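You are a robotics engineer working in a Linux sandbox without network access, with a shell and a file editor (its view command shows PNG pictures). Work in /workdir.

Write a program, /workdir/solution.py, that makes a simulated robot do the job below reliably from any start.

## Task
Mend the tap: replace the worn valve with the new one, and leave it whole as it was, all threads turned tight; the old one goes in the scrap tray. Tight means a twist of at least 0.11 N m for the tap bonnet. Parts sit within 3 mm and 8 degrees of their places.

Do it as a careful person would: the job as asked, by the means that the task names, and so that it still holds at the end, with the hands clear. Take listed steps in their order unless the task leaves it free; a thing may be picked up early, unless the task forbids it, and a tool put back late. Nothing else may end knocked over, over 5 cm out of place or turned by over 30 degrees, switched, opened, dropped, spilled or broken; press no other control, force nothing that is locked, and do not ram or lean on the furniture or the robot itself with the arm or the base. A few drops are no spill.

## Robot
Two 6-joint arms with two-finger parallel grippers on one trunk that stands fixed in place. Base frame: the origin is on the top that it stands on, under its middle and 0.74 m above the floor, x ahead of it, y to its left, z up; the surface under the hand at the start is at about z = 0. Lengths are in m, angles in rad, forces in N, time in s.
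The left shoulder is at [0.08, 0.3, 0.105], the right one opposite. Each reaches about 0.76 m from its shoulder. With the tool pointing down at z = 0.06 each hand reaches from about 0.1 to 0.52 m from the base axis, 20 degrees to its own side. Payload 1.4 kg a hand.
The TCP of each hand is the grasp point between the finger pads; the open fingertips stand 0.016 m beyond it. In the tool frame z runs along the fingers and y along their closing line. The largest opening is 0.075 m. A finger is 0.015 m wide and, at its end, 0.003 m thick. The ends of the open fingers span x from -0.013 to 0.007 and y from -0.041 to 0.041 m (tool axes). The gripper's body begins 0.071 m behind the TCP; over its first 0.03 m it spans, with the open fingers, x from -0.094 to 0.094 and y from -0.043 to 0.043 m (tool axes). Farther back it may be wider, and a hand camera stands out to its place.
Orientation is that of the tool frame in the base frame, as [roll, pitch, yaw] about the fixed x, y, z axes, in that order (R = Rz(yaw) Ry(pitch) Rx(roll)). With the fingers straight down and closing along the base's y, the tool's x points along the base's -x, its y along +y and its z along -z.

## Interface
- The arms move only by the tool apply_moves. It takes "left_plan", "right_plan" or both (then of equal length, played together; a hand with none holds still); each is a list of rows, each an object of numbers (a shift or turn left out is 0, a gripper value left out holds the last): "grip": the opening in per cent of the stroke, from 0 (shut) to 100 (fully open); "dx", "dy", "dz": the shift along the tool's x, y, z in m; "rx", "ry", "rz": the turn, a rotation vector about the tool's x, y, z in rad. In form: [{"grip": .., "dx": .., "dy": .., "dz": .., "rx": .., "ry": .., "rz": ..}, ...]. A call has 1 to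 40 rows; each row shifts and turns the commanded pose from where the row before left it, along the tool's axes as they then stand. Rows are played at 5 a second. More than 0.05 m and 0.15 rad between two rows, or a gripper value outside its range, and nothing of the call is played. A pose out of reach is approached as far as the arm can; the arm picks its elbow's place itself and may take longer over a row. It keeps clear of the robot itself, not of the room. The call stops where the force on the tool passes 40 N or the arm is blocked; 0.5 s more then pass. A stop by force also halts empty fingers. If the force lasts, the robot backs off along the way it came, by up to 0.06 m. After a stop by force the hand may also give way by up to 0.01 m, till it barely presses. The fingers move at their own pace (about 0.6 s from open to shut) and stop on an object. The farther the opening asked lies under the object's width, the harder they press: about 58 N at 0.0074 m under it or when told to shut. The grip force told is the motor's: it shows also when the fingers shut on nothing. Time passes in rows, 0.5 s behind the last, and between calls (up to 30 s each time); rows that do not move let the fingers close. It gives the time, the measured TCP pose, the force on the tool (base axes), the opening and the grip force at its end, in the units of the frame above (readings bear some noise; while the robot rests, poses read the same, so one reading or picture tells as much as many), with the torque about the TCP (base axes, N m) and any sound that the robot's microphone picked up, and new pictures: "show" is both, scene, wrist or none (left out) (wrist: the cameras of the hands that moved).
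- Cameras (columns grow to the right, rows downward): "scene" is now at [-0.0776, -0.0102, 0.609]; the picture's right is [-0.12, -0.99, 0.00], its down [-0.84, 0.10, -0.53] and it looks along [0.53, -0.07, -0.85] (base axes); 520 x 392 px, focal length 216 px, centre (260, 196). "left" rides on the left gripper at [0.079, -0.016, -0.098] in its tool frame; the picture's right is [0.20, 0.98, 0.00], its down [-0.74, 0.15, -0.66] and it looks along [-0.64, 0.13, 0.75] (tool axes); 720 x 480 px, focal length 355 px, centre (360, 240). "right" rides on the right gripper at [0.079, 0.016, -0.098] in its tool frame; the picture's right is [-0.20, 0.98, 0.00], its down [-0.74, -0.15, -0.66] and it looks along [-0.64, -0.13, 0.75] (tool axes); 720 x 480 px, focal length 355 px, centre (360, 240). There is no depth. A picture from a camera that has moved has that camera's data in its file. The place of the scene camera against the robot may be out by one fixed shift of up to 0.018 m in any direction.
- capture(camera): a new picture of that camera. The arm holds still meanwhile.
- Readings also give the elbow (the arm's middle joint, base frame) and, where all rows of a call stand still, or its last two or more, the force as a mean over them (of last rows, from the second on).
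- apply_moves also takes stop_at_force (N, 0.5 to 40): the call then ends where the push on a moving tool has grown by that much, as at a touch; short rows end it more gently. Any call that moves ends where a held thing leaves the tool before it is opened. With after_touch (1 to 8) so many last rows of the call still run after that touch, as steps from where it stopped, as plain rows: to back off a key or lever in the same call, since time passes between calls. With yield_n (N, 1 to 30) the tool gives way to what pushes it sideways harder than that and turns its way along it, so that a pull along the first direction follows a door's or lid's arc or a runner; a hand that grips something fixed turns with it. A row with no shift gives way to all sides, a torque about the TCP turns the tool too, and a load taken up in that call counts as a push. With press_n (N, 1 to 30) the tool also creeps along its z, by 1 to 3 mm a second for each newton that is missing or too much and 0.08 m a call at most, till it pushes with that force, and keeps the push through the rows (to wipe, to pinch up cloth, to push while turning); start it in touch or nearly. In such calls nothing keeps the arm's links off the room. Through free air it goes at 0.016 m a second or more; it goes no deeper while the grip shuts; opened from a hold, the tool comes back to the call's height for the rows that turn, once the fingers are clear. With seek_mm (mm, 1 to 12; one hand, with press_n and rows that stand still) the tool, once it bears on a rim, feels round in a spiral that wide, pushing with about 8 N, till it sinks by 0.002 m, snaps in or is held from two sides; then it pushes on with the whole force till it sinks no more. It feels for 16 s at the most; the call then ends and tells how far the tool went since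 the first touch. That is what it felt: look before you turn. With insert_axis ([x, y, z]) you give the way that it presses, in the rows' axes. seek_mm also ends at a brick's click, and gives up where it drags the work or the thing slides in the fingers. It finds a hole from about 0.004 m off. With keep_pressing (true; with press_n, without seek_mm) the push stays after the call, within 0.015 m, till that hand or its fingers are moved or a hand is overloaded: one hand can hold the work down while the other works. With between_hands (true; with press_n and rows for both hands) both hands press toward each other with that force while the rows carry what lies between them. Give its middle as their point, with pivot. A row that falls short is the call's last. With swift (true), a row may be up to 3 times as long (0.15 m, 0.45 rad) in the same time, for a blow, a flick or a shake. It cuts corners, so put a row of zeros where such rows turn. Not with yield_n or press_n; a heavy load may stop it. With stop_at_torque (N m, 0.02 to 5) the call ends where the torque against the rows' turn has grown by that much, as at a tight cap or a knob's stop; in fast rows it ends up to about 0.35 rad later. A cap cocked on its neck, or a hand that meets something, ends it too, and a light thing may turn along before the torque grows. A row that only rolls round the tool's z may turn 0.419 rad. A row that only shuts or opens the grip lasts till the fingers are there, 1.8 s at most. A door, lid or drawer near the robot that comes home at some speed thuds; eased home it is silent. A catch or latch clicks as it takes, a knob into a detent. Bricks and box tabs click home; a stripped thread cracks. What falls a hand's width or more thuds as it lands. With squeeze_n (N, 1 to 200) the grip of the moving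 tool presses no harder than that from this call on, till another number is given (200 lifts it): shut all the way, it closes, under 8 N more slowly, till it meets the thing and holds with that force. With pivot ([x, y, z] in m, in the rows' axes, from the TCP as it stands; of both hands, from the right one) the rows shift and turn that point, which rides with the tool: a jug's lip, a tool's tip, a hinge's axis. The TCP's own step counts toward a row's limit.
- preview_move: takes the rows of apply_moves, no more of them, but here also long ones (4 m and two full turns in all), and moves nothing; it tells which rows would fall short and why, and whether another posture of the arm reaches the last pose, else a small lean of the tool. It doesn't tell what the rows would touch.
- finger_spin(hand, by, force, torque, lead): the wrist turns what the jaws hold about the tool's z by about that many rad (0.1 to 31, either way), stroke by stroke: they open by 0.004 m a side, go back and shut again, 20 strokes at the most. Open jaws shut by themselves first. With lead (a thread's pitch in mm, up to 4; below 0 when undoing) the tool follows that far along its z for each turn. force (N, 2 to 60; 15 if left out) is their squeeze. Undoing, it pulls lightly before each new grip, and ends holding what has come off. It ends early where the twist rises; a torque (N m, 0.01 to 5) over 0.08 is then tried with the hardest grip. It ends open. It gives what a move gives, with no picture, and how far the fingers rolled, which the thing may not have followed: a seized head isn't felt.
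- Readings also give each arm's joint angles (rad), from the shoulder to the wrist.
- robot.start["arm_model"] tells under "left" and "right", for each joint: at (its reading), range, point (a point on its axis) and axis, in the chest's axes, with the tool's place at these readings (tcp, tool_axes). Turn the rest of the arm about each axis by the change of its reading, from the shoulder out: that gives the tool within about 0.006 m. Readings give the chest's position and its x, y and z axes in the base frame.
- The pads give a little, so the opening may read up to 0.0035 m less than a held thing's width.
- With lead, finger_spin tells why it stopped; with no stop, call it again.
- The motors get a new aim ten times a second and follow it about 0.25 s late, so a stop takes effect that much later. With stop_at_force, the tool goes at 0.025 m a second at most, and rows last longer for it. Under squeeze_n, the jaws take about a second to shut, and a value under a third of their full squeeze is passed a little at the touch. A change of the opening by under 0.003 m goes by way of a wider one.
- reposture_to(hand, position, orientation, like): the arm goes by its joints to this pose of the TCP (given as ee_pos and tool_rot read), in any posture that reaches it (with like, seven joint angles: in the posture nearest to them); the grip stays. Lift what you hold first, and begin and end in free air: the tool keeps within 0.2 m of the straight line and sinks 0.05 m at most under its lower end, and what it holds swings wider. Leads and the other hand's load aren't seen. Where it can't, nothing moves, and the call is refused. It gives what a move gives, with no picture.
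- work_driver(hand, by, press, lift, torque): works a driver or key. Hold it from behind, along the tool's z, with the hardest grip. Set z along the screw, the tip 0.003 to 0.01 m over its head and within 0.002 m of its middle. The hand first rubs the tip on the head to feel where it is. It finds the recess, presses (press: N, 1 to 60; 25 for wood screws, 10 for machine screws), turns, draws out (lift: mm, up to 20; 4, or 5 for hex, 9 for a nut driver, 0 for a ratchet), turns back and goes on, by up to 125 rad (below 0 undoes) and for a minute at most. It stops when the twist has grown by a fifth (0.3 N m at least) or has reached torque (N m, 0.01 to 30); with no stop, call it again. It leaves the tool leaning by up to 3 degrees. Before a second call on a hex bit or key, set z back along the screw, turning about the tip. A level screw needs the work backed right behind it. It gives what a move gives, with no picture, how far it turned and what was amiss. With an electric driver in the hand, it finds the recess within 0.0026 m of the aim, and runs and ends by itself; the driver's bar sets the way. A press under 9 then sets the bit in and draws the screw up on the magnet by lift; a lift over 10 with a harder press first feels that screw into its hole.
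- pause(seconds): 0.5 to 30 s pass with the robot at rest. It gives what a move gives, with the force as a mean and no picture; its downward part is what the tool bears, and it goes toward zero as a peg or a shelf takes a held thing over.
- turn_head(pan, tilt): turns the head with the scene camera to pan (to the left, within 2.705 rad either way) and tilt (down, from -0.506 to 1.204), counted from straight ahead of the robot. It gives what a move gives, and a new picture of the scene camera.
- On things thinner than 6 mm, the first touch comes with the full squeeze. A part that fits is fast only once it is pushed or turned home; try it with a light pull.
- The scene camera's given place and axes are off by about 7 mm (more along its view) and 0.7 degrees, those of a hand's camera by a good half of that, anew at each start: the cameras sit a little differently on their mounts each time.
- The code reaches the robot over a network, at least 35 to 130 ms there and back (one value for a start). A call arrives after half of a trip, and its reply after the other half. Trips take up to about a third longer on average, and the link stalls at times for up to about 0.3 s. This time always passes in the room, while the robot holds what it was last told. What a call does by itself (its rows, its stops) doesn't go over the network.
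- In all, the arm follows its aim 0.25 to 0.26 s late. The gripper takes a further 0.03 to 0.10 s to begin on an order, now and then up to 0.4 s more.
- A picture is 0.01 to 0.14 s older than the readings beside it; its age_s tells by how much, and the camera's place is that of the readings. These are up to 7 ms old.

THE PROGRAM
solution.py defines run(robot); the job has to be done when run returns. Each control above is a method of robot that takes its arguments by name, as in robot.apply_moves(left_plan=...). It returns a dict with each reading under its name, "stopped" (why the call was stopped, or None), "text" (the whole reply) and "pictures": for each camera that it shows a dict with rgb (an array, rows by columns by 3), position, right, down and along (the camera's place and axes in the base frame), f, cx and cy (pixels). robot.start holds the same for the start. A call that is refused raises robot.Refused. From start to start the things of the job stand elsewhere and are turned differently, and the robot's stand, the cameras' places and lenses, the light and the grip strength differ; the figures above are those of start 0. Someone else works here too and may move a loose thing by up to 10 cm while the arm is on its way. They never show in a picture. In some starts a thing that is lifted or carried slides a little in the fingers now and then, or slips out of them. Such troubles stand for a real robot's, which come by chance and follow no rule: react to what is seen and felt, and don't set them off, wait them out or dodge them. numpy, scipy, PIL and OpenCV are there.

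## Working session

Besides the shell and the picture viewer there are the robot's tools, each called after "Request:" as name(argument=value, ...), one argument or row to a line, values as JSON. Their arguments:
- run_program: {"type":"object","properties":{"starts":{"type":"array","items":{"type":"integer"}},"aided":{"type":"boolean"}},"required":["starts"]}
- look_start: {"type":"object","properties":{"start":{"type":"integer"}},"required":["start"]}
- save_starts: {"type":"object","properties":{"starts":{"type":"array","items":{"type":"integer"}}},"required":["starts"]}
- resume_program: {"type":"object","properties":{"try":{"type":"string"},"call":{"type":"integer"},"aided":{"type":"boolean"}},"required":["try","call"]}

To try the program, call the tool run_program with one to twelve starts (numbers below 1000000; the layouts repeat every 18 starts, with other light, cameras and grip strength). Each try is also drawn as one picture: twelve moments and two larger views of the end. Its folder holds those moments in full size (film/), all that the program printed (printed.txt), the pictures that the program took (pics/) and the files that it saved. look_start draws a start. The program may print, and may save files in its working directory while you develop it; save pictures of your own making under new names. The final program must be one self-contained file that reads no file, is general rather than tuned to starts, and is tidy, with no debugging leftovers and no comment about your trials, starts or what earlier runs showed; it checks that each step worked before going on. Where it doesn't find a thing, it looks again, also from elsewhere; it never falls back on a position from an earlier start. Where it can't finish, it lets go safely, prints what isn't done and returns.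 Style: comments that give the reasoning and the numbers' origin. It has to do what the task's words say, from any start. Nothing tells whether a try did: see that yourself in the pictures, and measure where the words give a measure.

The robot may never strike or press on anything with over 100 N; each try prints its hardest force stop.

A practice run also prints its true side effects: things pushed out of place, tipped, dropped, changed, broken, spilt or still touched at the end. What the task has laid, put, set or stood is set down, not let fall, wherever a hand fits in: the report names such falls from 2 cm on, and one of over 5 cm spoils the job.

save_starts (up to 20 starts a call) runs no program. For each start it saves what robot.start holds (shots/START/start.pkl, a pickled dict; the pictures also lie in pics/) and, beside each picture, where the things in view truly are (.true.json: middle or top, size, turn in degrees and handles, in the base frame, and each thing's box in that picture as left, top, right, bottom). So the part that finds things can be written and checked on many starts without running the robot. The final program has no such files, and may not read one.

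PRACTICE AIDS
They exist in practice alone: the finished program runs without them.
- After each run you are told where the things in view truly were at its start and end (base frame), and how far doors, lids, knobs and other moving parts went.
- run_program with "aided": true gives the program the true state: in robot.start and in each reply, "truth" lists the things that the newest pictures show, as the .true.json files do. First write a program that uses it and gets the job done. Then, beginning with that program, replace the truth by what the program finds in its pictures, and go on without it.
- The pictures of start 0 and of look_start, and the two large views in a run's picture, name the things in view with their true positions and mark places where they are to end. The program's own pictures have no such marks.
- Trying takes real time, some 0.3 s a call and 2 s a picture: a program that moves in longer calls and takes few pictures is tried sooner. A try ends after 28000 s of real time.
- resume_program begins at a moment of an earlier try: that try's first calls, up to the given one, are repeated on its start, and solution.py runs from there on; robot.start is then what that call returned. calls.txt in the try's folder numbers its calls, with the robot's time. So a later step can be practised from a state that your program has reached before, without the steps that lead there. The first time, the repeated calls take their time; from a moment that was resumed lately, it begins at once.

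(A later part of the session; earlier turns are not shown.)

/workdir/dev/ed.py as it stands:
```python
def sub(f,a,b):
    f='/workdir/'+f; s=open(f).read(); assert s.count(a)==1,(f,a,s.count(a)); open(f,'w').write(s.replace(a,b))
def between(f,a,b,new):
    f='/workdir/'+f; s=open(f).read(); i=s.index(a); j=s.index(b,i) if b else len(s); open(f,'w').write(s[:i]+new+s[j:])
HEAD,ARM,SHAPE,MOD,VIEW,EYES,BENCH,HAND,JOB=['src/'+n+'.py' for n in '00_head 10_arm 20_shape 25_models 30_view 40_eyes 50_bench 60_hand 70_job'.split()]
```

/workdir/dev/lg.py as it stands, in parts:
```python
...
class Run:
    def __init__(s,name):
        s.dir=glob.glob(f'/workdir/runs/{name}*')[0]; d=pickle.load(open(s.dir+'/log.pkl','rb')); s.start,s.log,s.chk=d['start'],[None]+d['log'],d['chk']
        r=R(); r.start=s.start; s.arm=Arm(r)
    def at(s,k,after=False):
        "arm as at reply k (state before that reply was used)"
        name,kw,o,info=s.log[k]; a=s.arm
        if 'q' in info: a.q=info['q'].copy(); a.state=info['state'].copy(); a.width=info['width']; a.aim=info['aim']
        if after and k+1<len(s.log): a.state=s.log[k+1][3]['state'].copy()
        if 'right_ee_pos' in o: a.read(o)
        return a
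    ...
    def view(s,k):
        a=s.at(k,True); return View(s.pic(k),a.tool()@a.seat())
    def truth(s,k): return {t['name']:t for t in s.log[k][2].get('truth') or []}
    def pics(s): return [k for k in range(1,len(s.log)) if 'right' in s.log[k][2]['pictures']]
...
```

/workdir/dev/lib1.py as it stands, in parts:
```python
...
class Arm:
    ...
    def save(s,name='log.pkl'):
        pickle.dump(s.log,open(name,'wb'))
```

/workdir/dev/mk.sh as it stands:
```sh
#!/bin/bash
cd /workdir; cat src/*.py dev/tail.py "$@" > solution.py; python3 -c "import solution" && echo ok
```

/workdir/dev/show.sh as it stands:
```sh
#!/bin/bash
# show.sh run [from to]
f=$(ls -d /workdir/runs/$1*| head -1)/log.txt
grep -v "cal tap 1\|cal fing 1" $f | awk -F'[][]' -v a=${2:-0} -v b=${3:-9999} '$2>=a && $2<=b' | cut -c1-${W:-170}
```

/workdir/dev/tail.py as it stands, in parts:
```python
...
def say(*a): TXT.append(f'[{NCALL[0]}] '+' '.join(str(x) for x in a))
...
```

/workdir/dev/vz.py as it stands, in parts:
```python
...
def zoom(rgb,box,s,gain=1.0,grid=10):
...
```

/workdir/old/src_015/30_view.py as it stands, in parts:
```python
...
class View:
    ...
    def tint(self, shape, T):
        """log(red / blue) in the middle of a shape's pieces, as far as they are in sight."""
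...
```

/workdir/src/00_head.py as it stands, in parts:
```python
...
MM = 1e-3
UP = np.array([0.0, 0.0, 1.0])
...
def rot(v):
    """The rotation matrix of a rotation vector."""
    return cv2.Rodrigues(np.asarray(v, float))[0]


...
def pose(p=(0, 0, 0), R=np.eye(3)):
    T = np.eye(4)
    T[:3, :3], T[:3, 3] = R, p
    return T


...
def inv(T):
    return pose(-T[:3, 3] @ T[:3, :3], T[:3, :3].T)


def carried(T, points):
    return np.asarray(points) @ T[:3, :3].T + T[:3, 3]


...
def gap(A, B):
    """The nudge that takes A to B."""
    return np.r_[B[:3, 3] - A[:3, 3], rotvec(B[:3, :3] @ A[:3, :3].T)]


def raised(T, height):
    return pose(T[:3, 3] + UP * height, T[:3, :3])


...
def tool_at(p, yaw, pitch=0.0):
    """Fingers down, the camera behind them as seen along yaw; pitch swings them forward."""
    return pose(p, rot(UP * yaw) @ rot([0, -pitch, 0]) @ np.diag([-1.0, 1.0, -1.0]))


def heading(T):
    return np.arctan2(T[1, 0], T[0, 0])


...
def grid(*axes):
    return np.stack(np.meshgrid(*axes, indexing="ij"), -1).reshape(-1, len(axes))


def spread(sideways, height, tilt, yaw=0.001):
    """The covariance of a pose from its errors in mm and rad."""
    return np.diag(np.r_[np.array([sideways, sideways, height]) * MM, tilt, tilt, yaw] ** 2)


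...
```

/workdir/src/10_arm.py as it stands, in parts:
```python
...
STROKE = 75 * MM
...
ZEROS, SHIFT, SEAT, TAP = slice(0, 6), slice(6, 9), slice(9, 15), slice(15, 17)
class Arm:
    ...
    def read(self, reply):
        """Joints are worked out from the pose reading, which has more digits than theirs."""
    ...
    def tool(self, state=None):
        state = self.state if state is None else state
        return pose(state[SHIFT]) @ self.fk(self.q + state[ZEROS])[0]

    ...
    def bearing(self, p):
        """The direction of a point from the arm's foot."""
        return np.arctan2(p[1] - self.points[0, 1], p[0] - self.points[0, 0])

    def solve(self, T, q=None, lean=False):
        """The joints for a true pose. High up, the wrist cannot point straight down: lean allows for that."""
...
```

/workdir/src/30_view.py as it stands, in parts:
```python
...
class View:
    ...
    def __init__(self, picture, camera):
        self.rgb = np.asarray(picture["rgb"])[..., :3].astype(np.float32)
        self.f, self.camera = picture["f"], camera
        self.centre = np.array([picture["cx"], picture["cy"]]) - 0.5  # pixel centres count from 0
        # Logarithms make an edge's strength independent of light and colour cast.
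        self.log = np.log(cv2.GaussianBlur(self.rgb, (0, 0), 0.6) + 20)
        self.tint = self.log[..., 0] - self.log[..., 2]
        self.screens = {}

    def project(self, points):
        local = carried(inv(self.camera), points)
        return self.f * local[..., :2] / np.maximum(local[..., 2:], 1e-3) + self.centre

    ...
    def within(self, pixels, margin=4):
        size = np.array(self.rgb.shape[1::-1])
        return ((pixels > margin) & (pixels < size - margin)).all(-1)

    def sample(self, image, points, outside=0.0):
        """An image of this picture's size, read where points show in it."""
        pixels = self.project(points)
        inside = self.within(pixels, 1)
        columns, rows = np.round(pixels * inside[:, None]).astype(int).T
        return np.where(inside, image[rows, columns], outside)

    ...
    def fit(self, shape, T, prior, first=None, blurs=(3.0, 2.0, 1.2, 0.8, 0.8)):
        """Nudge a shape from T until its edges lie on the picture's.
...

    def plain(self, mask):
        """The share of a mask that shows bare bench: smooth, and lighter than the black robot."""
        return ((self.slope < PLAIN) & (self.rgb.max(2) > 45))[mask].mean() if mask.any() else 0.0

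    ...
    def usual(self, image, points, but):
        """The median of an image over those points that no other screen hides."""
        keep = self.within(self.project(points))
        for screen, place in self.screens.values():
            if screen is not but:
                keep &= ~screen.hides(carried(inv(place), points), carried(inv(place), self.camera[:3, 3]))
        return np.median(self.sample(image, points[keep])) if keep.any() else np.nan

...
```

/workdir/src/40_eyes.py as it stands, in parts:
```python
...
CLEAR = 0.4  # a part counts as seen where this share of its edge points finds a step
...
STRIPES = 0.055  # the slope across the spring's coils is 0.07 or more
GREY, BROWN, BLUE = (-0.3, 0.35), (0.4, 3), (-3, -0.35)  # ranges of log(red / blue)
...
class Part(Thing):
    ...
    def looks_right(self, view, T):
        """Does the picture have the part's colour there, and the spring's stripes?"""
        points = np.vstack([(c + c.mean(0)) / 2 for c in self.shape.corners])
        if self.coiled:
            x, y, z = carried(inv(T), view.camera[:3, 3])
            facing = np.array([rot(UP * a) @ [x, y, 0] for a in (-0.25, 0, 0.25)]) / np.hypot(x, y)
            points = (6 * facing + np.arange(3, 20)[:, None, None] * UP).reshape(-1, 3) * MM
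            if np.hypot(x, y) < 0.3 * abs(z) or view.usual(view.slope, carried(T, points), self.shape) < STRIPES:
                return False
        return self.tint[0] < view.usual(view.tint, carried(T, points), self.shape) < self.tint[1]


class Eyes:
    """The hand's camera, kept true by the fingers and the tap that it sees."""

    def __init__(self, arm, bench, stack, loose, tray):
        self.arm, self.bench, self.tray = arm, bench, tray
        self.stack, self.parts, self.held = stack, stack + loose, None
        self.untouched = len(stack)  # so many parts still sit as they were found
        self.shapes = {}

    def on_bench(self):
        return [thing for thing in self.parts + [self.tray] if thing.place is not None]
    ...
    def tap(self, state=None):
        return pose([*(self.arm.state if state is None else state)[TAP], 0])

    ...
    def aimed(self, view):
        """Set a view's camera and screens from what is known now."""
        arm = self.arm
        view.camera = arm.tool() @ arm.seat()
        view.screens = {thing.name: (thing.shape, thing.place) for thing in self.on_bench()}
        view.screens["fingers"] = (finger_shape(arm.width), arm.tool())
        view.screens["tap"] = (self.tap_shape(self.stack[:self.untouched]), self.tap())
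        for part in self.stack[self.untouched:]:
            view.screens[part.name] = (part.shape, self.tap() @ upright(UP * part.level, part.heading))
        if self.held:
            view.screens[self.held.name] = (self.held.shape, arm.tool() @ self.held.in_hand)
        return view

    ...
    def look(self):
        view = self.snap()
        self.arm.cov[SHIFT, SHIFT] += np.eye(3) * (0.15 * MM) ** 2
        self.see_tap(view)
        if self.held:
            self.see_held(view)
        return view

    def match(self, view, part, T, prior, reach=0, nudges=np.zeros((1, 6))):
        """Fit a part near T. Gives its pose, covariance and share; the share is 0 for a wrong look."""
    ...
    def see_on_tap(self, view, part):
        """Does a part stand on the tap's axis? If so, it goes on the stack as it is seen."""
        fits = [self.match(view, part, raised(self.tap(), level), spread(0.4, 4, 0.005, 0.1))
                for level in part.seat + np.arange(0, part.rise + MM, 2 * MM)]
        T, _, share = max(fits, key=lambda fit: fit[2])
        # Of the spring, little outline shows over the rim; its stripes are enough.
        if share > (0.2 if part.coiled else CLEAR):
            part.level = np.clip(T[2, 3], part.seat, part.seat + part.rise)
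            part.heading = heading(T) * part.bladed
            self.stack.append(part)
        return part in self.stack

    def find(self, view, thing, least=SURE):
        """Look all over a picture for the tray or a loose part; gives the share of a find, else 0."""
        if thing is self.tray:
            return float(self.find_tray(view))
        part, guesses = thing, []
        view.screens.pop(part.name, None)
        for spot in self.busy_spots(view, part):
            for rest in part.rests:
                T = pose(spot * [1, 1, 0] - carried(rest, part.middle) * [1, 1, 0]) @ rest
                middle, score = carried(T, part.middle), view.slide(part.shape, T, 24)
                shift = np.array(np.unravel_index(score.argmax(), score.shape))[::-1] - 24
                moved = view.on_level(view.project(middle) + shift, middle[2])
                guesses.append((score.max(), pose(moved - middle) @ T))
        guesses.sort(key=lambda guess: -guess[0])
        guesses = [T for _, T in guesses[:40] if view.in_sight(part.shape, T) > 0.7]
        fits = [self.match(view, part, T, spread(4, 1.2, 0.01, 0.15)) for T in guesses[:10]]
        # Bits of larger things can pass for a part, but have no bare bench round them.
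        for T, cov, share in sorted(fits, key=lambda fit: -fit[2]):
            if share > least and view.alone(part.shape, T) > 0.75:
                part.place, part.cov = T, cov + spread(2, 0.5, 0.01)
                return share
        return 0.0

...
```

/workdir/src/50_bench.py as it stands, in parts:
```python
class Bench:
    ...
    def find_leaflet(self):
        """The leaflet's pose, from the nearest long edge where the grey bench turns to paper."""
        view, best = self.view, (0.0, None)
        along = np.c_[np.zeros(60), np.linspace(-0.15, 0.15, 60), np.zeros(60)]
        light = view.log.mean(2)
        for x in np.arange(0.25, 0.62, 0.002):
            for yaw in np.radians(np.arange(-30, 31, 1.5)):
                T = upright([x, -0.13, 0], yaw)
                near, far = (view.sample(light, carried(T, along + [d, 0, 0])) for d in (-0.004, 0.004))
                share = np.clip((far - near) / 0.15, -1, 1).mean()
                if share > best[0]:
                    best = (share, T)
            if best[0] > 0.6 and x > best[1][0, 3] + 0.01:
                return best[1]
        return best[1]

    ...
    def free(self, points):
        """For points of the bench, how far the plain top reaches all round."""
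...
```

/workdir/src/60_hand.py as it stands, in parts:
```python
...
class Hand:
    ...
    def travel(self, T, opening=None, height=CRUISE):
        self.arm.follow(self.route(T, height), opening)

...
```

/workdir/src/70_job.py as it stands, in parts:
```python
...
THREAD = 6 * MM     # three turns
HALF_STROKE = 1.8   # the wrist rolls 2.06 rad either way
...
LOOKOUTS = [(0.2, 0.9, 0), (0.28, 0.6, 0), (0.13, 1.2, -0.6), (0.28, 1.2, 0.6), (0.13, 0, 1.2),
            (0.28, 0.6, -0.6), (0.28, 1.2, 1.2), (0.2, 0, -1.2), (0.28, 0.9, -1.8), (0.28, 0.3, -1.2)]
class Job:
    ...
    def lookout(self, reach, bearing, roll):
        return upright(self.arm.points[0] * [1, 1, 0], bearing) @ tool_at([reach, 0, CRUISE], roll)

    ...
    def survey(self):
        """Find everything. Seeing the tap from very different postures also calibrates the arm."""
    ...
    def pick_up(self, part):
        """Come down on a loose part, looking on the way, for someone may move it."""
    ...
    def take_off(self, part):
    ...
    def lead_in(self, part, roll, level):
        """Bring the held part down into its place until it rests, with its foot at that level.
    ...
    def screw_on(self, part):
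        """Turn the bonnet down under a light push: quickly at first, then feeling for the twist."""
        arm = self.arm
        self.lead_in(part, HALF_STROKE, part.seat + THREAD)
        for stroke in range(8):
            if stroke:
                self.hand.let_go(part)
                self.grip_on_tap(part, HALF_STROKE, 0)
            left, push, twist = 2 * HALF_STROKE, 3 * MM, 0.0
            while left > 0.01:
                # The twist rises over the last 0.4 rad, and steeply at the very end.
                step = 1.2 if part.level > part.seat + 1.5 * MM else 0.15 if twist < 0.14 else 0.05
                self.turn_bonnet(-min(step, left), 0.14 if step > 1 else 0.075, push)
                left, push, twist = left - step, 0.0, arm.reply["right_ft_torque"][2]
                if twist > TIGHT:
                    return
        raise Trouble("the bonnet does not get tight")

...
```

View /tmp/a.png

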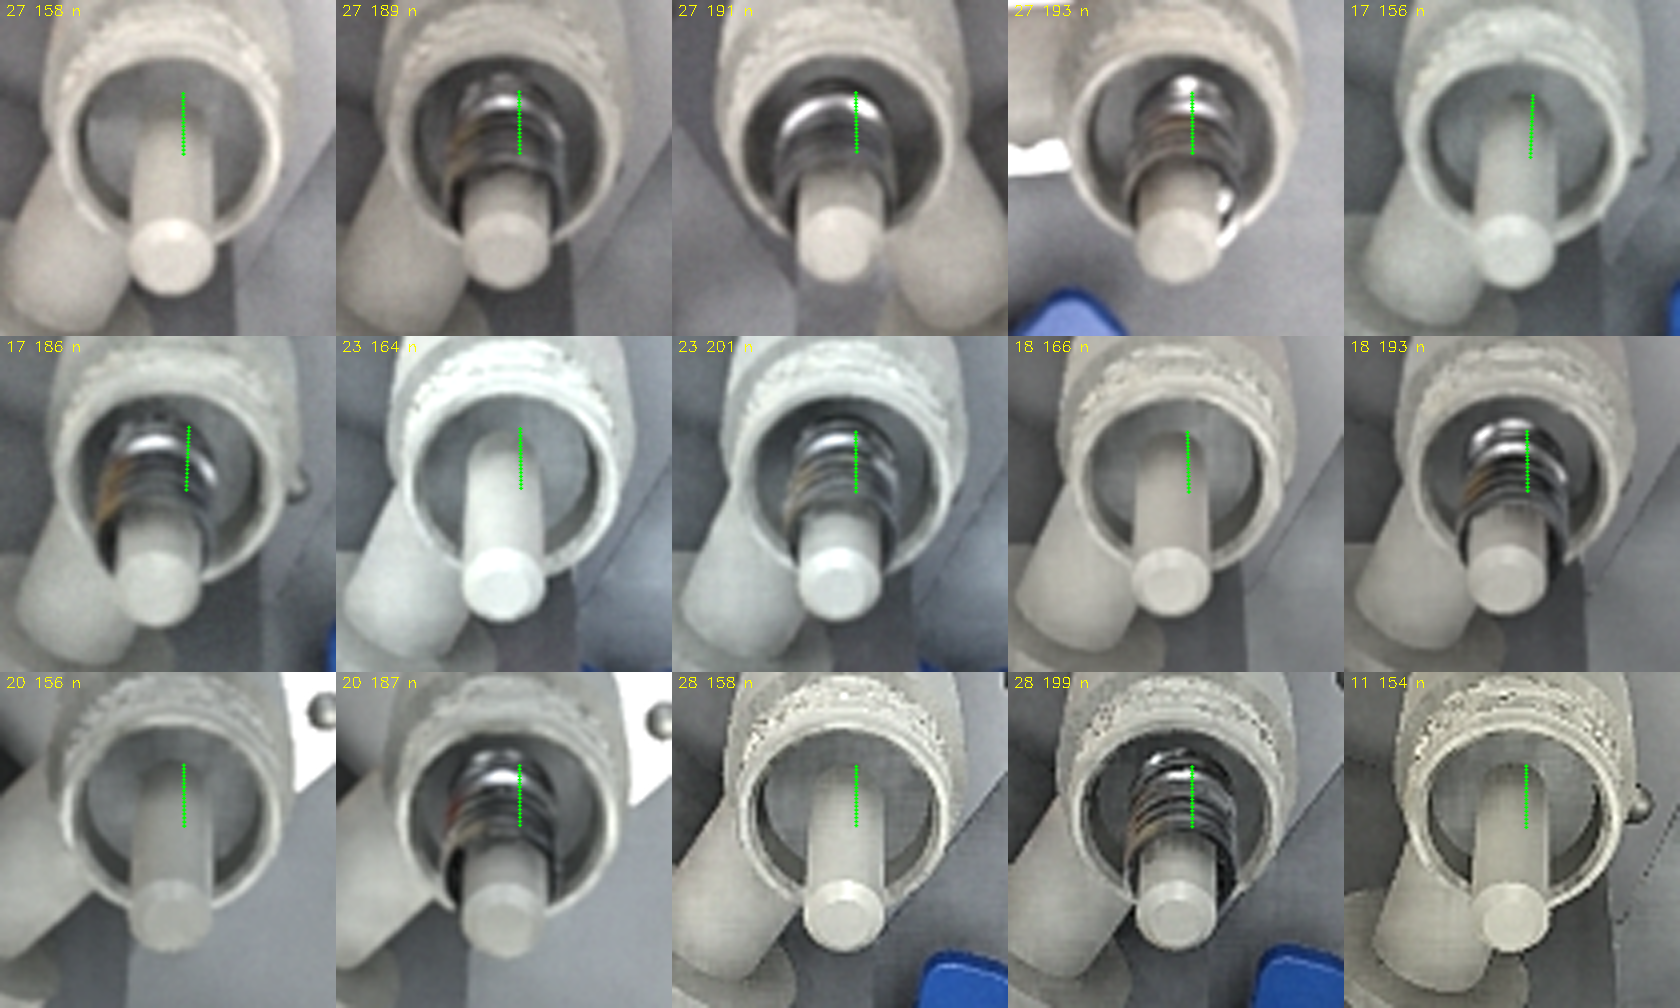

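```bash
cd /workdir; cat > dev/t1.py <<'E'
exec(open('/workdir/dev/lg.py').read())
def facing(v,T,zs):
    x, y, z = carried(inv(T), v.camera[:3, 3])
    f = np.array([rot(UP * a) @ [x, y, 0] for a in (-0.25, 0, 0.25)]) / np.hypot(x, y)
    return carried(T,(6 * f + zs[:, None, None] * UP).reshape(-1, 3) * MM)
for d in sorted(glob.glob('runs/01[89]_start*')):
  rn=d[5:]+'/'; r=Run(rn); neg=[];pos=[];bench=[]
  for k in r.pics():
    i=r.log[k][3]
    if k+1>=len(r.log): continue
    i2=r.log[k+1][3]
    if 'see_on_tap' in i['stack'] and len(i['parts'])<=1:
        v=r.view(k); tap=pose([*i2['state'][TAP],0]); L=v.log.mean(2)
        a=np.median(v.sample(L,facing(v,raised(tap,.089),np.arange(3,20.)))); b=np.median(v.sample(L,carried(tap,grid([-2,0,2],[-2,0,2],[120])*MM)))
        (pos if len(i['parts']) else neg).append(a-b)
    elif (i.get('held') and i['held'][0]=='spring' and i2['held']) or ('pick_up' in i['stack'] and i['parts']==['new valve'] and 'search' not in i['stack'] and 'spring' in i2['places']):
        v=r.view(k); T=r.at(k,True).tool()@i2['held'][1] if i['held'] else i2['places']['spring']
        s=v.sample(v.slope,facing(v,T,np.arange(3,20.))); bench.append(np.median(s))
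  print(rn,'neg',np.round(neg,2).tolist() and ' '.join('%.2f'%x for x in neg),'pos',' '.join('%.2f'%x for x in pos),'| slope',' '.join('%.0f'%(x*1000) for x in bench))
E
python3 dev/t1.py | cut -c1-250
```

```text
Traceback (most recent call last):
  File "/workdir/dev/t1.py", line 7, in <module>
    rn=d[5:]+'/'; r=Run(rn); neg=[];pos=[];bench=[]
                    ~~~^^^^
  File "<string>", line 9, in __init__
NotADirectoryError: [Errno 20] Not a directory: '/workdir/runs/018_start10/log.txt/log.pkl'
```

```bash
cd /workdir; sed -i "s#s.dir=glob.glob(f'/workdir/runs/{name}\*')\[0\]#s.dir=f'/workdir/runs/{name}'#" dev/lg.py; sed -i "s#f=\$(ls -d /workdir/runs/\$1\*| head -1)/log.txt#f=/workdir/runs/\$1/log.txt#" dev/show.sh; sed -i "s#rn=d\[5:\]+'/'#rn=d[5:]#" dev/t1.py; python3 dev/t1.py | cut -c1-250
```

```text
018_start10 neg -0.27 pos -0.72 | slope 251 275 293 116 257 282 247 236 253
018_start11 neg -0.31 pos -0.87 -0.81 | slope 213 287 301 236 246 297 269 256 257
018_start12 neg -0.36 pos -0.76 -0.79 | slope 143 161 125 178 135 187 167 164 155
018_start13 neg -0.28 pos -0.74 | slope 171 152 169 136 167 185 174 180 185
018_start14 neg -0.24 pos -0.63 -0.77 | slope 158 165 208 113 130 171 183 211 191
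018_start15 neg -0.30 pos -0.65 | slope 147 151 110 118 164 143 139 133 146
018_start16 neg -0.29 pos -0.70 -0.78 | slope 176 163 167 136 175 185 173 155 152
018_start4 neg -0.22 pos -0.70 | slope 237 192 165 131 162 158 219 254 227
019_start17 neg -0.30 pos -0.77 -0.77 | slope 152 117 85 143 92 115 67 135 121
019_start18 neg -0.35 pos -0.73 | slope 153 156 134 105 120 168 150 167 166
019_start19 neg -0.38 pos -0.76 | slope 174 143 135 84 127 172 145 164 200
019_start20 neg -0.28 pos -0.63 | slope 160 136 147 86 155 156 138 162 154
019_start21 neg -0.34 pos -0.75 | slope 186 149 161 123 111 161 162 197 213
019_start22 neg -0.15 pos -0.62 | slope 169 165 164 90 146 180 151 173 178
019_start23 neg -0.34 pos -0.63 -0.70 | slope 136 182 171 100 107 141 97 170 170 171 187
019_start24 neg -0.25 pos -0.73 | slope 183 222 147 92 179 204 164 197 214
019_start25 neg -0.41 pos -0.78 | slope 238 207 267 135 163 278 277 211 220
019_start26 neg -0.34 pos -0.72 | slope 292 210 267 160 275 284 254 235 302
019_start27 neg -0.41 pos -0.67 -0.77 -0.61 -0.68 -0.71 -0.66 -0.62 -0.76 -0.62 -0.65 -0.67 -0.79 | slope 111 130 127 128 106 141 124 132 140 134 127 133
019_start28 neg -0.24 pos -0.58 | slope 248 232 211 130 187 196 338 289 293 288
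```

```bash
cd /workdir; cat > dev/t1.py <<'E'
exec(open('/workdir/dev/lg.py').read())
def facing(v,T,zs,r):
    x, y, z = carried(inv(T), v.camera[:3, 3])
    f = np.array([rot(UP * a) @ [x, y, 0] for a in (-0.25, 0, 0.25)]) / np.hypot(x, y)
    return carried(T,(r * f + zs[:, None, None] * UP).reshape(-1, 3) * MM)
neg=[];pos=[]
for d in sorted(glob.glob('runs/01[789]_start*')):
  rn=d[5:]; r=Run(rn)
  for k in r.pics():
    i=r.log[k][3]
    if k+1>=len(r.log): continue
    i2=r.log[k+1][3]
    if 'see_on_tap' in i['stack'] and len(i['parts'])<=1:
        v=r.view(k); tap=pose([*i2['state'][TAP],0]); L=v.log.mean(2)
        top=np.median(v.sample(L,carried(tap,grid([-2,0,2],[-2,0,2],[120])*MM)))
        f=[]
        for lo,hi in((100,110),(104,111),(106,112)):
            a=v.sample(L,facing(v,tap,np.arange(lo,hi,1.),6)); f+=[np.median(a)-top,np.percentile(a,25)-top]
        a=v.sample(L,carried(tap,grid([-1,0,1],[-1,0,1],np.arange(92,104))*MM)); f+=[np.median(a)-top]
        (pos if len(i['parts']) else neg).append(f)
np.set_printoptions(precision=2)
print('neg',np.min(neg,0),np.mean(neg,0)); print('pos',np.max(pos,0),np.mean(pos,0))
E
python3 dev/t1.py | cut -c1-250
```

```text
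neg [-0.26 -0.34 -0.23 -0.24 -0.22 -0.23 -0.21] [-0.16 -0.23 -0.12 -0.15 -0.11 -0.13 -0.1 ]
pos [-0.64 -0.68 -0.57 -0.65 -0.57 -0.59 -0.51] [-0.78 -0.87 -0.73 -0.8  -0.7  -0.77 -0.67]
```

```bash
cd /workdir; cat > dev/t1.py <<'E'
exec(open('/workdir/dev/lg.py').read())
def facing(v,T,zs,r):
    x, y, z = carried(inv(T), v.camera[:3, 3])
    f = np.array([rot(UP * a) @ [x, y, 0] for a in (-0.25, 0, 0.25)]) / np.hypot(x, y)
    return carried(T,(r * f + zs[:, None, None] * UP).reshape(-1, 3) * MM)
G={}
for d in sorted(glob.glob('runs/01[789]_start*')):
  rn=d[5:]; r=Run(rn)
  for k in r.pics():
    i=r.log[k][3]
    if k+1>=len(r.log): continue
    i2=r.log[k+1][3]
    if 'see_on_tap' in i['stack'] and len(i['parts'])<=1: key='white',len(i['parts'])
    elif 'grip_on_tap' in i['stack'] and 'remove' in i['stack'] and len(i['parts'])<=2: key='brown',len(i['parts'])-1
    else: continue
    v=r.view(k); tap=pose([*i2['state'][TAP],0]); L=v.log.mean(2)
    ref=np.median(v.sample(L,facing(v,tap,np.arange(85,94,1.),13.2)))
    P=facing(v,tap,np.arange(100,110,1.),6)
    G.setdefault(key,[]).append([np.median(v.sample(L,P))-ref,np.median(v.sample(v.tint,P))])
np.set_printoptions(precision=2)
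for k,f in G.items(): print(k,len(f),np.min(f,0),np.max(f,0))
E
python3 dev/t1.py | cut -c1-250
```

```text
('brown', 1) 23 [-1.08 -0.12] [-0.8   0.05]
('brown', 0) 23 [-1.11  0.58] [-0.99  0.76]
('white', 0) 23 [-0.23 -0.08] [-0.11  0.08]
('white', 1) 41 [-0.95 -0.14] [-0.63  0.13]
```

```bash
cd /workdir; cat > /tmp/e.py <<'E'
exec(open('/workdir/dev/ed.py').read())
sub(VIEW,'''    def plain(self, mask):''','''    def front(self, T, r, z0, z1):
        """Points on the near side of a cylinder about a pose's z (mm)."""
        x, y, _ = carried(inv(T), self.camera[:3, 3])
        a, z = grid(np.arctan2(y, x) + np.array([-0.25, 0, 0.25]), np.arange(z0, z1)).T
        return carried(T, np.c_[r * np.cos(a), r * np.sin(a), z] * MM)

    def plain(self, mask):''')
between(EYES,"        points = np.vstack([(c + c.mean(0)) / 2","\n\nclass Eyes",'''        points = carried(T, np.vstack([(c + c.mean(0)) / 2 for c in self.shape.corners]))
        if self.coiled:
            points = view.front(T, 6, 3, 20)
            if view.usual(view.slope, points, self.shape) < STRIPES:
                return False
        return self.tint[0] < view.usual(view.tint, points, self.shape) < self.tint[1]
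''')
between(EYES,"        fits = [self.match(view, part, raised(self.tap(), level)","    def find(self",'''        T = raised(self.tap(), part.seat)
        if part.coiled:
            # Little of the spring's outline shows over the rim. But it is darker than
            # the white neck by 0.6 or more in log brightness, a white stem by under 0.25.
            coils, neck = view.front(T, 6, 11, 21), view.front(self.tap(), 13.2, 85, 94)
            dark = np.median(view.sample(view.light, neck)) - np.median(view.sample(view.light, coils))
            seen = dark > 0.43 and np.median(view.sample(view.tint, coils)) < GREY[1]
        else:
            fits = [self.match(view, part, raised(T, rise), spread(0.4, 4, 0.005, 0.1))
                    for rise in np.arange(0, part.rise + MM, 2 * MM)]
            T, _, share = max(fits, key=lambda fit: fit[2])
            seen = share > CLEAR
        if seen:
            part.level = np.clip(T[2, 3], part.seat, part.seat + part.rise)
            part.heading = heading(T) * part.bladed
            self.stack.append(part)
        return seen

''')
sub(VIEW,"        self.tint = self.log[..., 0] - self.log[..., 2]\n","        self.light, self.tint = self.log.mean(2), self.log[..., 0] - self.log[..., 2]\n")
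sub(BENCH,"        light = view.log.mean(2)\n","")
sub(BENCH,"view.sample(light,","view.sample(view.light,")
sub(JOB,'''        arm = self.arm
        self.lead_in(part, HALF_STROKE, part.seat + THREAD)''','''        arm, twist = self.arm, 0.0
        self.lead_in(part, HALF_STROKE, part.seat + THREAD)''')
sub(JOB,"left, push, twist = 2 * HALF_STROKE, 3 * MM, 0.0","left, push = 2 * HALF_STROKE, 3 * MM")
sub(JOB,'''left - step, 0.0, arm.reply["right_ft_torque"][2]''','''left - step, 0.0, max(twist, arm.reply["right_ft_torque"][2])''')
E
python3 /tmp/e.py; dev/mk.sh; cat > dev/slides.py <<'E'
exec(open('/workdir/dev/lg.py').read())
for pat in sys.argv[1:]:
 for d in sorted(glob.glob(f'runs/{pat}*')):
  r=Run(d[5:]); prev=None
  for k in range(2,len(r.log)):
    h=r.log[k][3].get('held')
    if h and prev and h[0]==prev[0]:
        g=gap(prev[1],h[1])
        if np.abs(g[:3]).max()>1.3e-3 or np.abs(g[3:5]).max()>.04 or (h[0]=='lever' and abs(g[5])>.05): print(d[5:],k-1,h[0],g[:3]*1000,np.degrees(g[3:]),'>'.join(r.log[k-1][3]['stack'][2:-2]))
    prev=h
E
python3 dev/slides.py 017 018 019
```

```text
ok
017_start7 214 bonnet [ 2.5 -0.1  2.9] [ 0.  -0.6 -0. ] install>screw_on>lead_in>look
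018_start14 210 bonnet [0.5 0.  2. ] [-0.1 -0.9 -0. ] install>screw_on>lead_in>look
018_start16 99 spring [ 0.3  0.  -0. ] [-0.3  2.5 -0. ] remove>park>look
018_start16 179 spring [-0.3 -0.1 -0.1] [ 0.1 -2.5 -0. ] install>lead_in>look
019_start17 115 worn valve [-1.3 -0.2  0.3] [-0.4  0.2  0.9] remove>take_off>look
019_start17 307 lever [ 0.4 -0.  -0.5] [-0.4 -2.3 -0.1] install>snap_on>lead_in>look
019_start18 177 spring [ 1.3 -0.1  0.2] [-0.   0.6  0.2] install>pick_up>look
019_start20 203 bonnet [ 0.2 -0.   1.3] [ 0.2 -0.4 -1.9] install>screw_on>lead_in>look
019_start25 24 lever [ 0.6 -0.1  0.8] [ 0.1 -0.3  5.8] remove>park>look
```

```bash
cd /workdir; cat > dev/x_drop1.py <<'E'

def _mend(s):
    s.survey(); rng=np.random.default_rng(int(abs(s.arm.state[0])*1e7))
    for part in (s.lever,s.bonnet,s.spring,s.worn,s.valve):
        try:
            s.pick_up(part) if part is s.valve else s.take_off(part)
            spots = grid(np.arange(0.1, 0.4, 0.01), np.arange(-0.33, 0.05, 0.01), [0.0])
            away = np.linalg.norm(spots - s.eyes.tap()[:3,3], axis=1); reach=np.linalg.norm((spots - s.arm.points[0])[:, :2], axis=1)
            spots=spots[(s.bench.free(spots)>.03)&(away>.07)&(away<.14)&(reach>.17)&(reach<.36)]; p=spots[rng.integers(len(spots))]
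            route=s.hand.route(tool_at(p,s.arm.bearing(p)))
            rows=s.arm.rows([s.arm.solve(T,lean=True) for T in route])
            rows[max(len(rows)-3,0)]['grip']=100*(part.width+.006)/STROKE
            s.arm.read(s.robot.apply_moves(right_plan=rows)); s.arm.aim=s.arm.solve(route[-1],lean=True)
            s.eyes.held=None; say('dropped',part.name,p); s.eyes.look()
        except Trouble: pass
    for at in LOOKOUTS:
        s.hand.travel(s.lookout(*at),STROKE); s.eyes.look()
Job.mend=_mend
E
dev/mk.sh dev/x_drop1.py
```

```text
ok
```

Request:
run_program(
  starts=[30,31,32,33],
  aided=true,
)

```text
start 30: the program ran to its end; ended at 220 s after 124 calls; force stops 0; side effects: tap worn was dropped, not set down; picture: runs/020_start30/film.png
truly, at the start (base frame, m): new valve middle [0.256, 0.008, 0.024], turned 39.0 degrees; tap bonnet middle [0.246, -0.16, 0.104], turned -90.0 degrees; tap lever middle [0.233, -0.16, 0.12], turned -90.0 degrees; tap scrap top [0.245, -0.271, 0.004], turned -114.0 degrees; pulley frame middle [0.376, 0.36, 0.038], turned -90.0 degrees; cover plate middle [0.486, 0.36, 0.015], turned -90.0 degrees; cable guard middle [0.436, 0.16, 0.02], turned -90.0 degrees; rubber bumper middle [0.261, 0.325, 0.009], turned -90.0 degrees; star knob middle [0.261, 0.255, 0.009], turned -90.0 degrees; pulley wheel middle [0.346, 0.16, 0.01], turned -90.0 degrees; scrap tray middle [0.245, -0.271, 0.013], turned -114.0 degrees; long spacer middle [0.261, 0.395, 0.02], turned -90.0 degrees; short spacer middle [0.256, 0.185, 0.005], turned -90.0 degrees; brass bush middle [0.256, 0.12, 0.014], turned -90.0 degrees; tap leaflet middle [0.586, -0.1, 0.133], turned -97.0 degrees; pulley leaflet middle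 [0.665, 0.36, 0.133], turned -90.0 degrees
truly, at the end (base frame, m): new valve middle [0.266, 0.082, 0.011], turned -10.0 degrees; tap bonnet middle [0.251, -0.068, 0.021], turned 1.0 degrees; tap lever middle [0.194, -0.082, 0.009], turned -124.0 degrees; worn valve middle [0.182, -0.163, 0.009], turned -25.0 degrees; tap scrap top [0.245, -0.271, 0.004], turned -114.0 degrees; pulley frame middle [0.376, 0.36, 0.038], turned -90.0 degrees; cover plate middle [0.486, 0.36, 0.015], turned -90.0 degrees; cable guard middle [0.436, 0.16, 0.02], turned -90.0 degrees; rubber bumper middle [0.261, 0.325, 0.009], turned -90.0 degrees; star knob middle [0.261, 0.255, 0.009], turned -90.0 degrees; scrap tray middle [0.245, -0.271, 0.013], turned -114.0 degrees; pulley wheel middle [0.346, 0.16, 0.01], turned -90.0 degrees; long spacer middle [0.261, 0.395, 0.02], turned -90.0 degrees; short spacer middle [0.256, 0.185, 0.005], turned -90.0 degrees; brass bush middle [0.256, 0.12, 0.014], turned -90.0 degrees; pulley leaflet middle [0.665, 0.36, 0.133], turned -90.0 degrees
truly, parts that move: yellow mailer left inner wall turns from 90 (shut) to 0 (open) degrees: 0 at the start, 0 to 0 on the way, 0 at the end; yellow mailer left wall top turns from 90 (shut) to 0 (open) degrees: 0 at the start, 0 to 0 on the way, 0 at the end

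start 31: the program ran to its end; ended at 227 s after 129 calls; force stops 0; side effects: tap worn was dropped, not set down; picture: runs/020_start31/film.png
truly, at the start (base frame, m): new valve middle [0.223, -0.051, 0.024], turned -83.0 degrees; tap bonnet middle [0.246, -0.16, 0.104], turned -90.0 degrees; tap lever middle [0.233, -0.16, 0.12], turned -90.0 degrees; tap scrap top [0.336, -0.28, 0.004], turned -81.0 degrees; pulley frame middle [0.376, 0.36, 0.038], turned -90.0 degrees; scrap tray middle [0.336, -0.28, 0.013], turned -81.0 degrees; cover plate middle [0.486, 0.36, 0.015], turned -90.0 degrees; cable guard middle [0.436, 0.16, 0.02], turned -90.0 degrees; rubber bumper middle [0.261, 0.325, 0.009], turned -90.0 degrees; star knob middle [0.261, 0.255, 0.009], turned -90.0 degrees; pulley wheel middle [0.346, 0.16, 0.01], turned -90.0 degrees; long spacer middle [0.261, 0.395, 0.02], turned -90.0 degrees; short spacer middle [0.256, 0.185, 0.005], turned -90.0 degrees; tap leaflet middle [0.583, -0.143, 0.133], turned -92.0 degrees; brass bush middle [0.256, 0.12, 0.014], turned -90.0 degrees; yellow mailer left lid wing middle [0.364, -0.533, 0.002], turned to 0.0 degrees (shut 90.0, open 0.0)
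truly, at the end (base frame, m): new valve middle [0.34, 0.006, 0.011], turned -50.0 degrees; valve spring middle [0.198, -0.146, 0.011], turned -78.0 degrees; tap bonnet middle [0.293, -0.094, 0.021], turned -12.0 degrees; tap lever middle [0.188, -0.087, 0.009], turned -16.0 degrees; worn valve middle [0.235, -0.084, 0.011], turned -79.0 degrees; tap scrap top [0.336, -0.28, 0.004], turned -81.0 degrees; pulley frame middle [0.376, 0.36, 0.038], turned -90.0 degrees; cover plate middle [0.486, 0.36, 0.015], turned -90.0 degrees; scrap tray middle [0.336, -0.28, 0.013], turned -81.0 degrees; cable guard middle [0.436, 0.16, 0.02], turned -90.0 degrees; rubber bumper middle [0.261, 0.325, 0.009], turned -90.0 degrees; star knob middle [0.261, 0.255, 0.009], turned -90.0 degrees; pulley wheel middle [0.346, 0.16, 0.01], turned -90.0 degrees; long spacer middle [0.261, 0.395, 0.02], turned -90.0 degrees; short spacer middle [0.256, 0.185, 0.005], turned -90.0 degrees; brass bush middle [0.256, 0.12, 0.014], turned -90.0 degrees
truly, parts that move: yellow mailer left lid wing turns from 90 (shut) to 0 (open) degrees: 0 at the start, 0 to 0 on the way, 0 at the end; yellow mailer left inner wall turns from 90 (shut) to 0 (open) degrees: 0 at the start, 0 to 0 on the way, 0 at the end; yellow mailer left wall top turns from 90 (shut) to 0 (open) degrees: 0 at the start, 0 to 0 on the way, 0 at the end

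start 32: the program ran to its end; ended at 230 s after 137 calls; force stops 0; side effects: tap worn was dropped, not set down; picture: runs/020_start32/film.png
truly, at the start (base frame, m): new valve middle [0.342, -0.068, 0.024], turned 121.0 degrees; tap bonnet middle [0.246, -0.16, 0.104], turned -90.0 degrees; tap lever middle [0.233, -0.16, 0.12], turned -90.0 degrees; tap scrap top [0.176, -0.028, 0.004], turned -174.0 degrees; pulley frame middle [0.376, 0.36, 0.038], turned -90.0 degrees; cover plate middle [0.486, 0.36, 0.015], turned -90.0 degrees; cable guard middle [0.436, 0.16, 0.02], turned -90.0 degrees; rubber bumper middle [0.261, 0.325, 0.009], turned -90.0 degrees; star knob middle [0.261, 0.255, 0.009], turned -90.0 degrees; pulley wheel middle [0.346, 0.16, 0.01], turned -90.0 degrees; long spacer middle [0.261, 0.395, 0.02], turned -90.0 degrees; tap leaflet middle [0.525, -0.123, 0.133], turned -78.0 degrees; short spacer middle [0.256, 0.185, 0.005], turned -90.0 degrees; brass bush middle [0.256, 0.12, 0.014], turned -90.0 degrees; yellow mailer left lid wing middle [0.364, -0.533, 0.002], turned to 0.0 degrees (shut 90.0, open 0.0); pulley leaflet middle [0.665, 0.36, 0.133], turned -90.0 degrees
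truly, at the end (base frame, m): new valve middle [0.307, -0.216, 0.011], turned -18.0 degrees; valve spring middle [0.255, -0.379, 0.007], turned 156.0 degrees; tap bonnet middle [0.297, -0.246, 0.019], turned 7.0 degrees; tap lever middle [0.246, -0.482, 0.015], turned -153.0 degrees; worn valve middle [0.262, -0.324, 0.011], turned -174.0 degrees; tap scrap top [0.176, -0.028, 0.004], turned -174.0 degrees; pulley frame middle [0.376, 0.36, 0.038], turned -90.0 degrees; cover plate middle [0.486, 0.36, 0.015], turned -90.0 degrees; cable guard middle [0.436, 0.16, 0.02], turned -90.0 degrees; rubber bumper middle [0.261, 0.325, 0.009], turned -90.0 degrees; star knob middle [0.261, 0.255, 0.009], turned -90.0 degrees; pulley wheel middle [0.346, 0.16, 0.01], turned -90.0 degrees; long spacer middle [0.261, 0.395, 0.02], turned -90.0 degrees; short spacer middle [0.256, 0.185, 0.005], turned -90.0 degrees; tap leaflet middle [0.525, -0.123, 0.133], turned -78.0 degrees; brass bush middle [0.256, 0.12, 0.014], turned -90.0 degrees
truly, parts that move: yellow mailer left lid wing turns from 90 (shut) to 0 (open) degrees: 0 at the start, 0 to 0 on the way, 0 at the end; yellow mailer left inner wall turns from 90 (shut) to 0 (open) degrees: 0 at the start, 0 to 0 on the way, 0 at the end; yellow mailer left wall top turns from 90 (shut) to 0 (open) degrees: 0 at the start, 0 to 0 on the way, 0 at the end

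start 33: the program ran to its end; ended at 218 s after 121 calls; force stops 0; side effects: tap worn was dropped, not set down; picture: runs/020_start33/film.png
truly, at the start (base frame, m): new valve middle [0.063, -0.107, 0.024], turned 162.0 degrees; tap bonnet middle [0.246, -0.16, 0.104], turned -90.0 degrees; tap lever middle [0.233, -0.16, 0.12], turned -90.0 degrees; tap scrap top [0.236, -0.015, 0.004], turned -171.0 degrees; pulley frame middle [0.376, 0.36, 0.038], turned -90.0 degrees; cover plate middle [0.486, 0.36, 0.015], turned -90.0 degrees; cable guard middle [0.436, 0.16, 0.02], turned -90.0 degrees; rubber bumper middle [0.261, 0.325, 0.009], turned -90.0 degrees; star knob middle [0.261, 0.255, 0.009], turned -90.0 degrees; pulley wheel middle [0.346, 0.16, 0.01], turned -90.0 degrees; long spacer middle [0.261, 0.395, 0.02], turned -90.0 degrees; short spacer middle [0.256, 0.185, 0.005], turned -90.0 degrees; tap leaflet middle [0.524, -0.106, 0.133], turned -81.0 degrees; brass bush middle [0.256, 0.12, 0.014], turned -90.0 degrees; yellow mailer left lid wing middle [0.364, -0.533, 0.002], turned to 0.0 degrees (shut 90.0, open 0.0); pulley leaflet middle [0.665, 0.36, 0.133], turned -90.0 degrees
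truly, at the end (base frame, m): new valve middle [0.063, -0.107, 0.024], turned 162.0 degrees; valve spring middle [0.243, -0.227, 0.011], turned -107.0 degrees; tap bonnet middle [0.178, -0.12, 0.021], turned 8.0 degrees; tap lever middle [0.221, -0.17, 0.011], turned 145.0 degrees; worn valve middle [0.264, -0.199, 0.028], turned -101.0 degrees; tap scrap top [0.236, -0.015, 0.004], turned -171.0 degrees; pulley frame middle [0.376, 0.36, 0.038], turned -90.0 degrees; cover plate middle [0.486, 0.36, 0.015], turned -90.0 degrees; cable guard middle [0.436, 0.16, 0.02], turned -90.0 degrees; rubber bumper middle [0.261, 0.325, 0.009], turned -90.0 degrees; star knob middle [0.261, 0.255, 0.009], turned -90.0 degrees; pulley wheel middle [0.346, 0.16, 0.01], turned -90.0 degrees; long spacer middle [0.261, 0.395, 0.02], turned -90.0 degrees; short spacer middle [0.256, 0.185, 0.005], turned -90.0 degrees; tap leaflet middle [0.524, -0.106, 0.133], turned -81.0 degrees; brass bush middle [0.256, 0.12, 0.014], turned -90.0 degrees
truly, parts that move: yellow mailer left lid wing turns from 90 (shut) to 0 (open) degrees: 0 at the start, 0 to 0 on the way, 0 at the end; yellow mailer left inner wall turns from 90 (shut) to 0 (open) degrees: 0 at the start, 0 to 0 on the way, 0 at the end; yellow mailer left wall top turns from 90 (shut) to 0 (open) degrees: 0 at the start, 0 to 0 on the way, 0 at the end; yellow mailer left outer wall turns from 90 (shut) to 0 (open) degrees: -0 at the start, -0 to -0 on the way, -0 at the end; yellow mailer left back ear turns from 90 (shut) to 0 (open) degrees: 0 at the start, 0 to 0 on the way, 0 at the end
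```

```bash
cd /workdir; cat > dev/t1.py <<'E'
exec(open('/workdir/dev/lg.py').read())
TN={'lever':'tap lever','bonnet':'tap bonnet','spring':'valve spring','new valve':'new valve','worn valve':'worn valve'}
rows=[]
for s in (30,31,32,33):
  r=Run('020_start%d'%s); ims=[]
  for n,tn in TN.items():
    best=None
    for k in r.pics()[-10:-1]:
        t=r.truth(k).get(tn)
        if t:
            v=r.view(k); px=v.project(np.array(t['centre'])); d=np.linalg.norm(v.camera[:3,3]-t['centre'])
            if v.within(px,50) and (best is None or d<best[0]): best=(d,k,t,v,px)
    if best is None:
        seen=[r.truth(k).get(tn) for k in r.pics() if r.truth(k).get(tn)]
        print(s,n,'unseen; last',seen[-1]['centre'],seen[-1]['tilt']); ims.append(np.zeros((300,300,3),np.uint8)); continue
    d,k,t,v,px=best; print(s,n,t['centre'],t['yaw'],t['tilt'],t['foot_top_z'])
    x,y=px.round().astype(int); ims.append(vz.zoom(v.rgb,(x-50,y-50,x+50,y+50),3,1.2,grid=0))
  rows.append(np.hstack(ims))
from PIL import Image
Image.fromarray(np.vstack(rows)).save('/tmp/a.png')
E
python3 dev/t1.py | cut -c1-250; grep -h "TROUBLE" runs/020*/log.txt
```

```text
30 lever [0.194, -0.082, 0.009] -124.0 180 [0.0, 0.017]
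30 bonnet [0.251, -0.068, 0.021] 1.0 0 [0.0, 0.042]
30 spring [0.243, -0.098, 0.011] -80.0 0 [0.0, 0.022]
30 new valve [0.266, 0.082, 0.011] -10.0 89 [-0.004, 0.026]
30 worn valve [0.182, -0.163, 0.009] -25.0 101 [-0.01, 0.028]
31 lever [0.188, -0.087, 0.009] -16.0 0 [0.0, 0.017]
31 bonnet [0.293, -0.094, 0.021] -12.0 0 [0.0, 0.042]
31 spring [0.198, -0.146, 0.011] -78.0 0 [0.0, 0.022]
31 new valve [0.34, 0.006, 0.011] -50.0 89 [-0.005, 0.026]
31 worn valve [0.235, -0.084, 0.011] -79.0 89 [-0.003, 0.024]
32 lever [0.246, -0.482, 0.015] -153.0 90 [-0.005, 0.035]
32 bonnet [0.297, -0.246, 0.019] 7.0 90 [-0.007, 0.044]
32 spring [0.255, -0.379, 0.007] 156.0 90 [0.0, 0.013]
32 new valve [0.307, -0.216, 0.011] -18.0 89 [-0.001, 0.022]
32 worn valve [0.262, -0.324, 0.011] -174.0 89 [-0.002, 0.024]
33 lever [0.221, -0.17, 0.011] 145.0 173 [-0.001, 0.023]
33 bonnet [0.178, -0.12, 0.021] 8.0 0 [0.0, 0.042]
33 spring [0.243, -0.227, 0.011] -107.0 0 [0.0, 0.022]
33 new valve [0.063, -0.107, 0.024] 162.0 0 [0.0, 0.047]
33 worn valve [0.264, -0.199, 0.028] -101.0 0 [0.004, 0.051]
[101] TROUBLE a move ended early: out of reach
```

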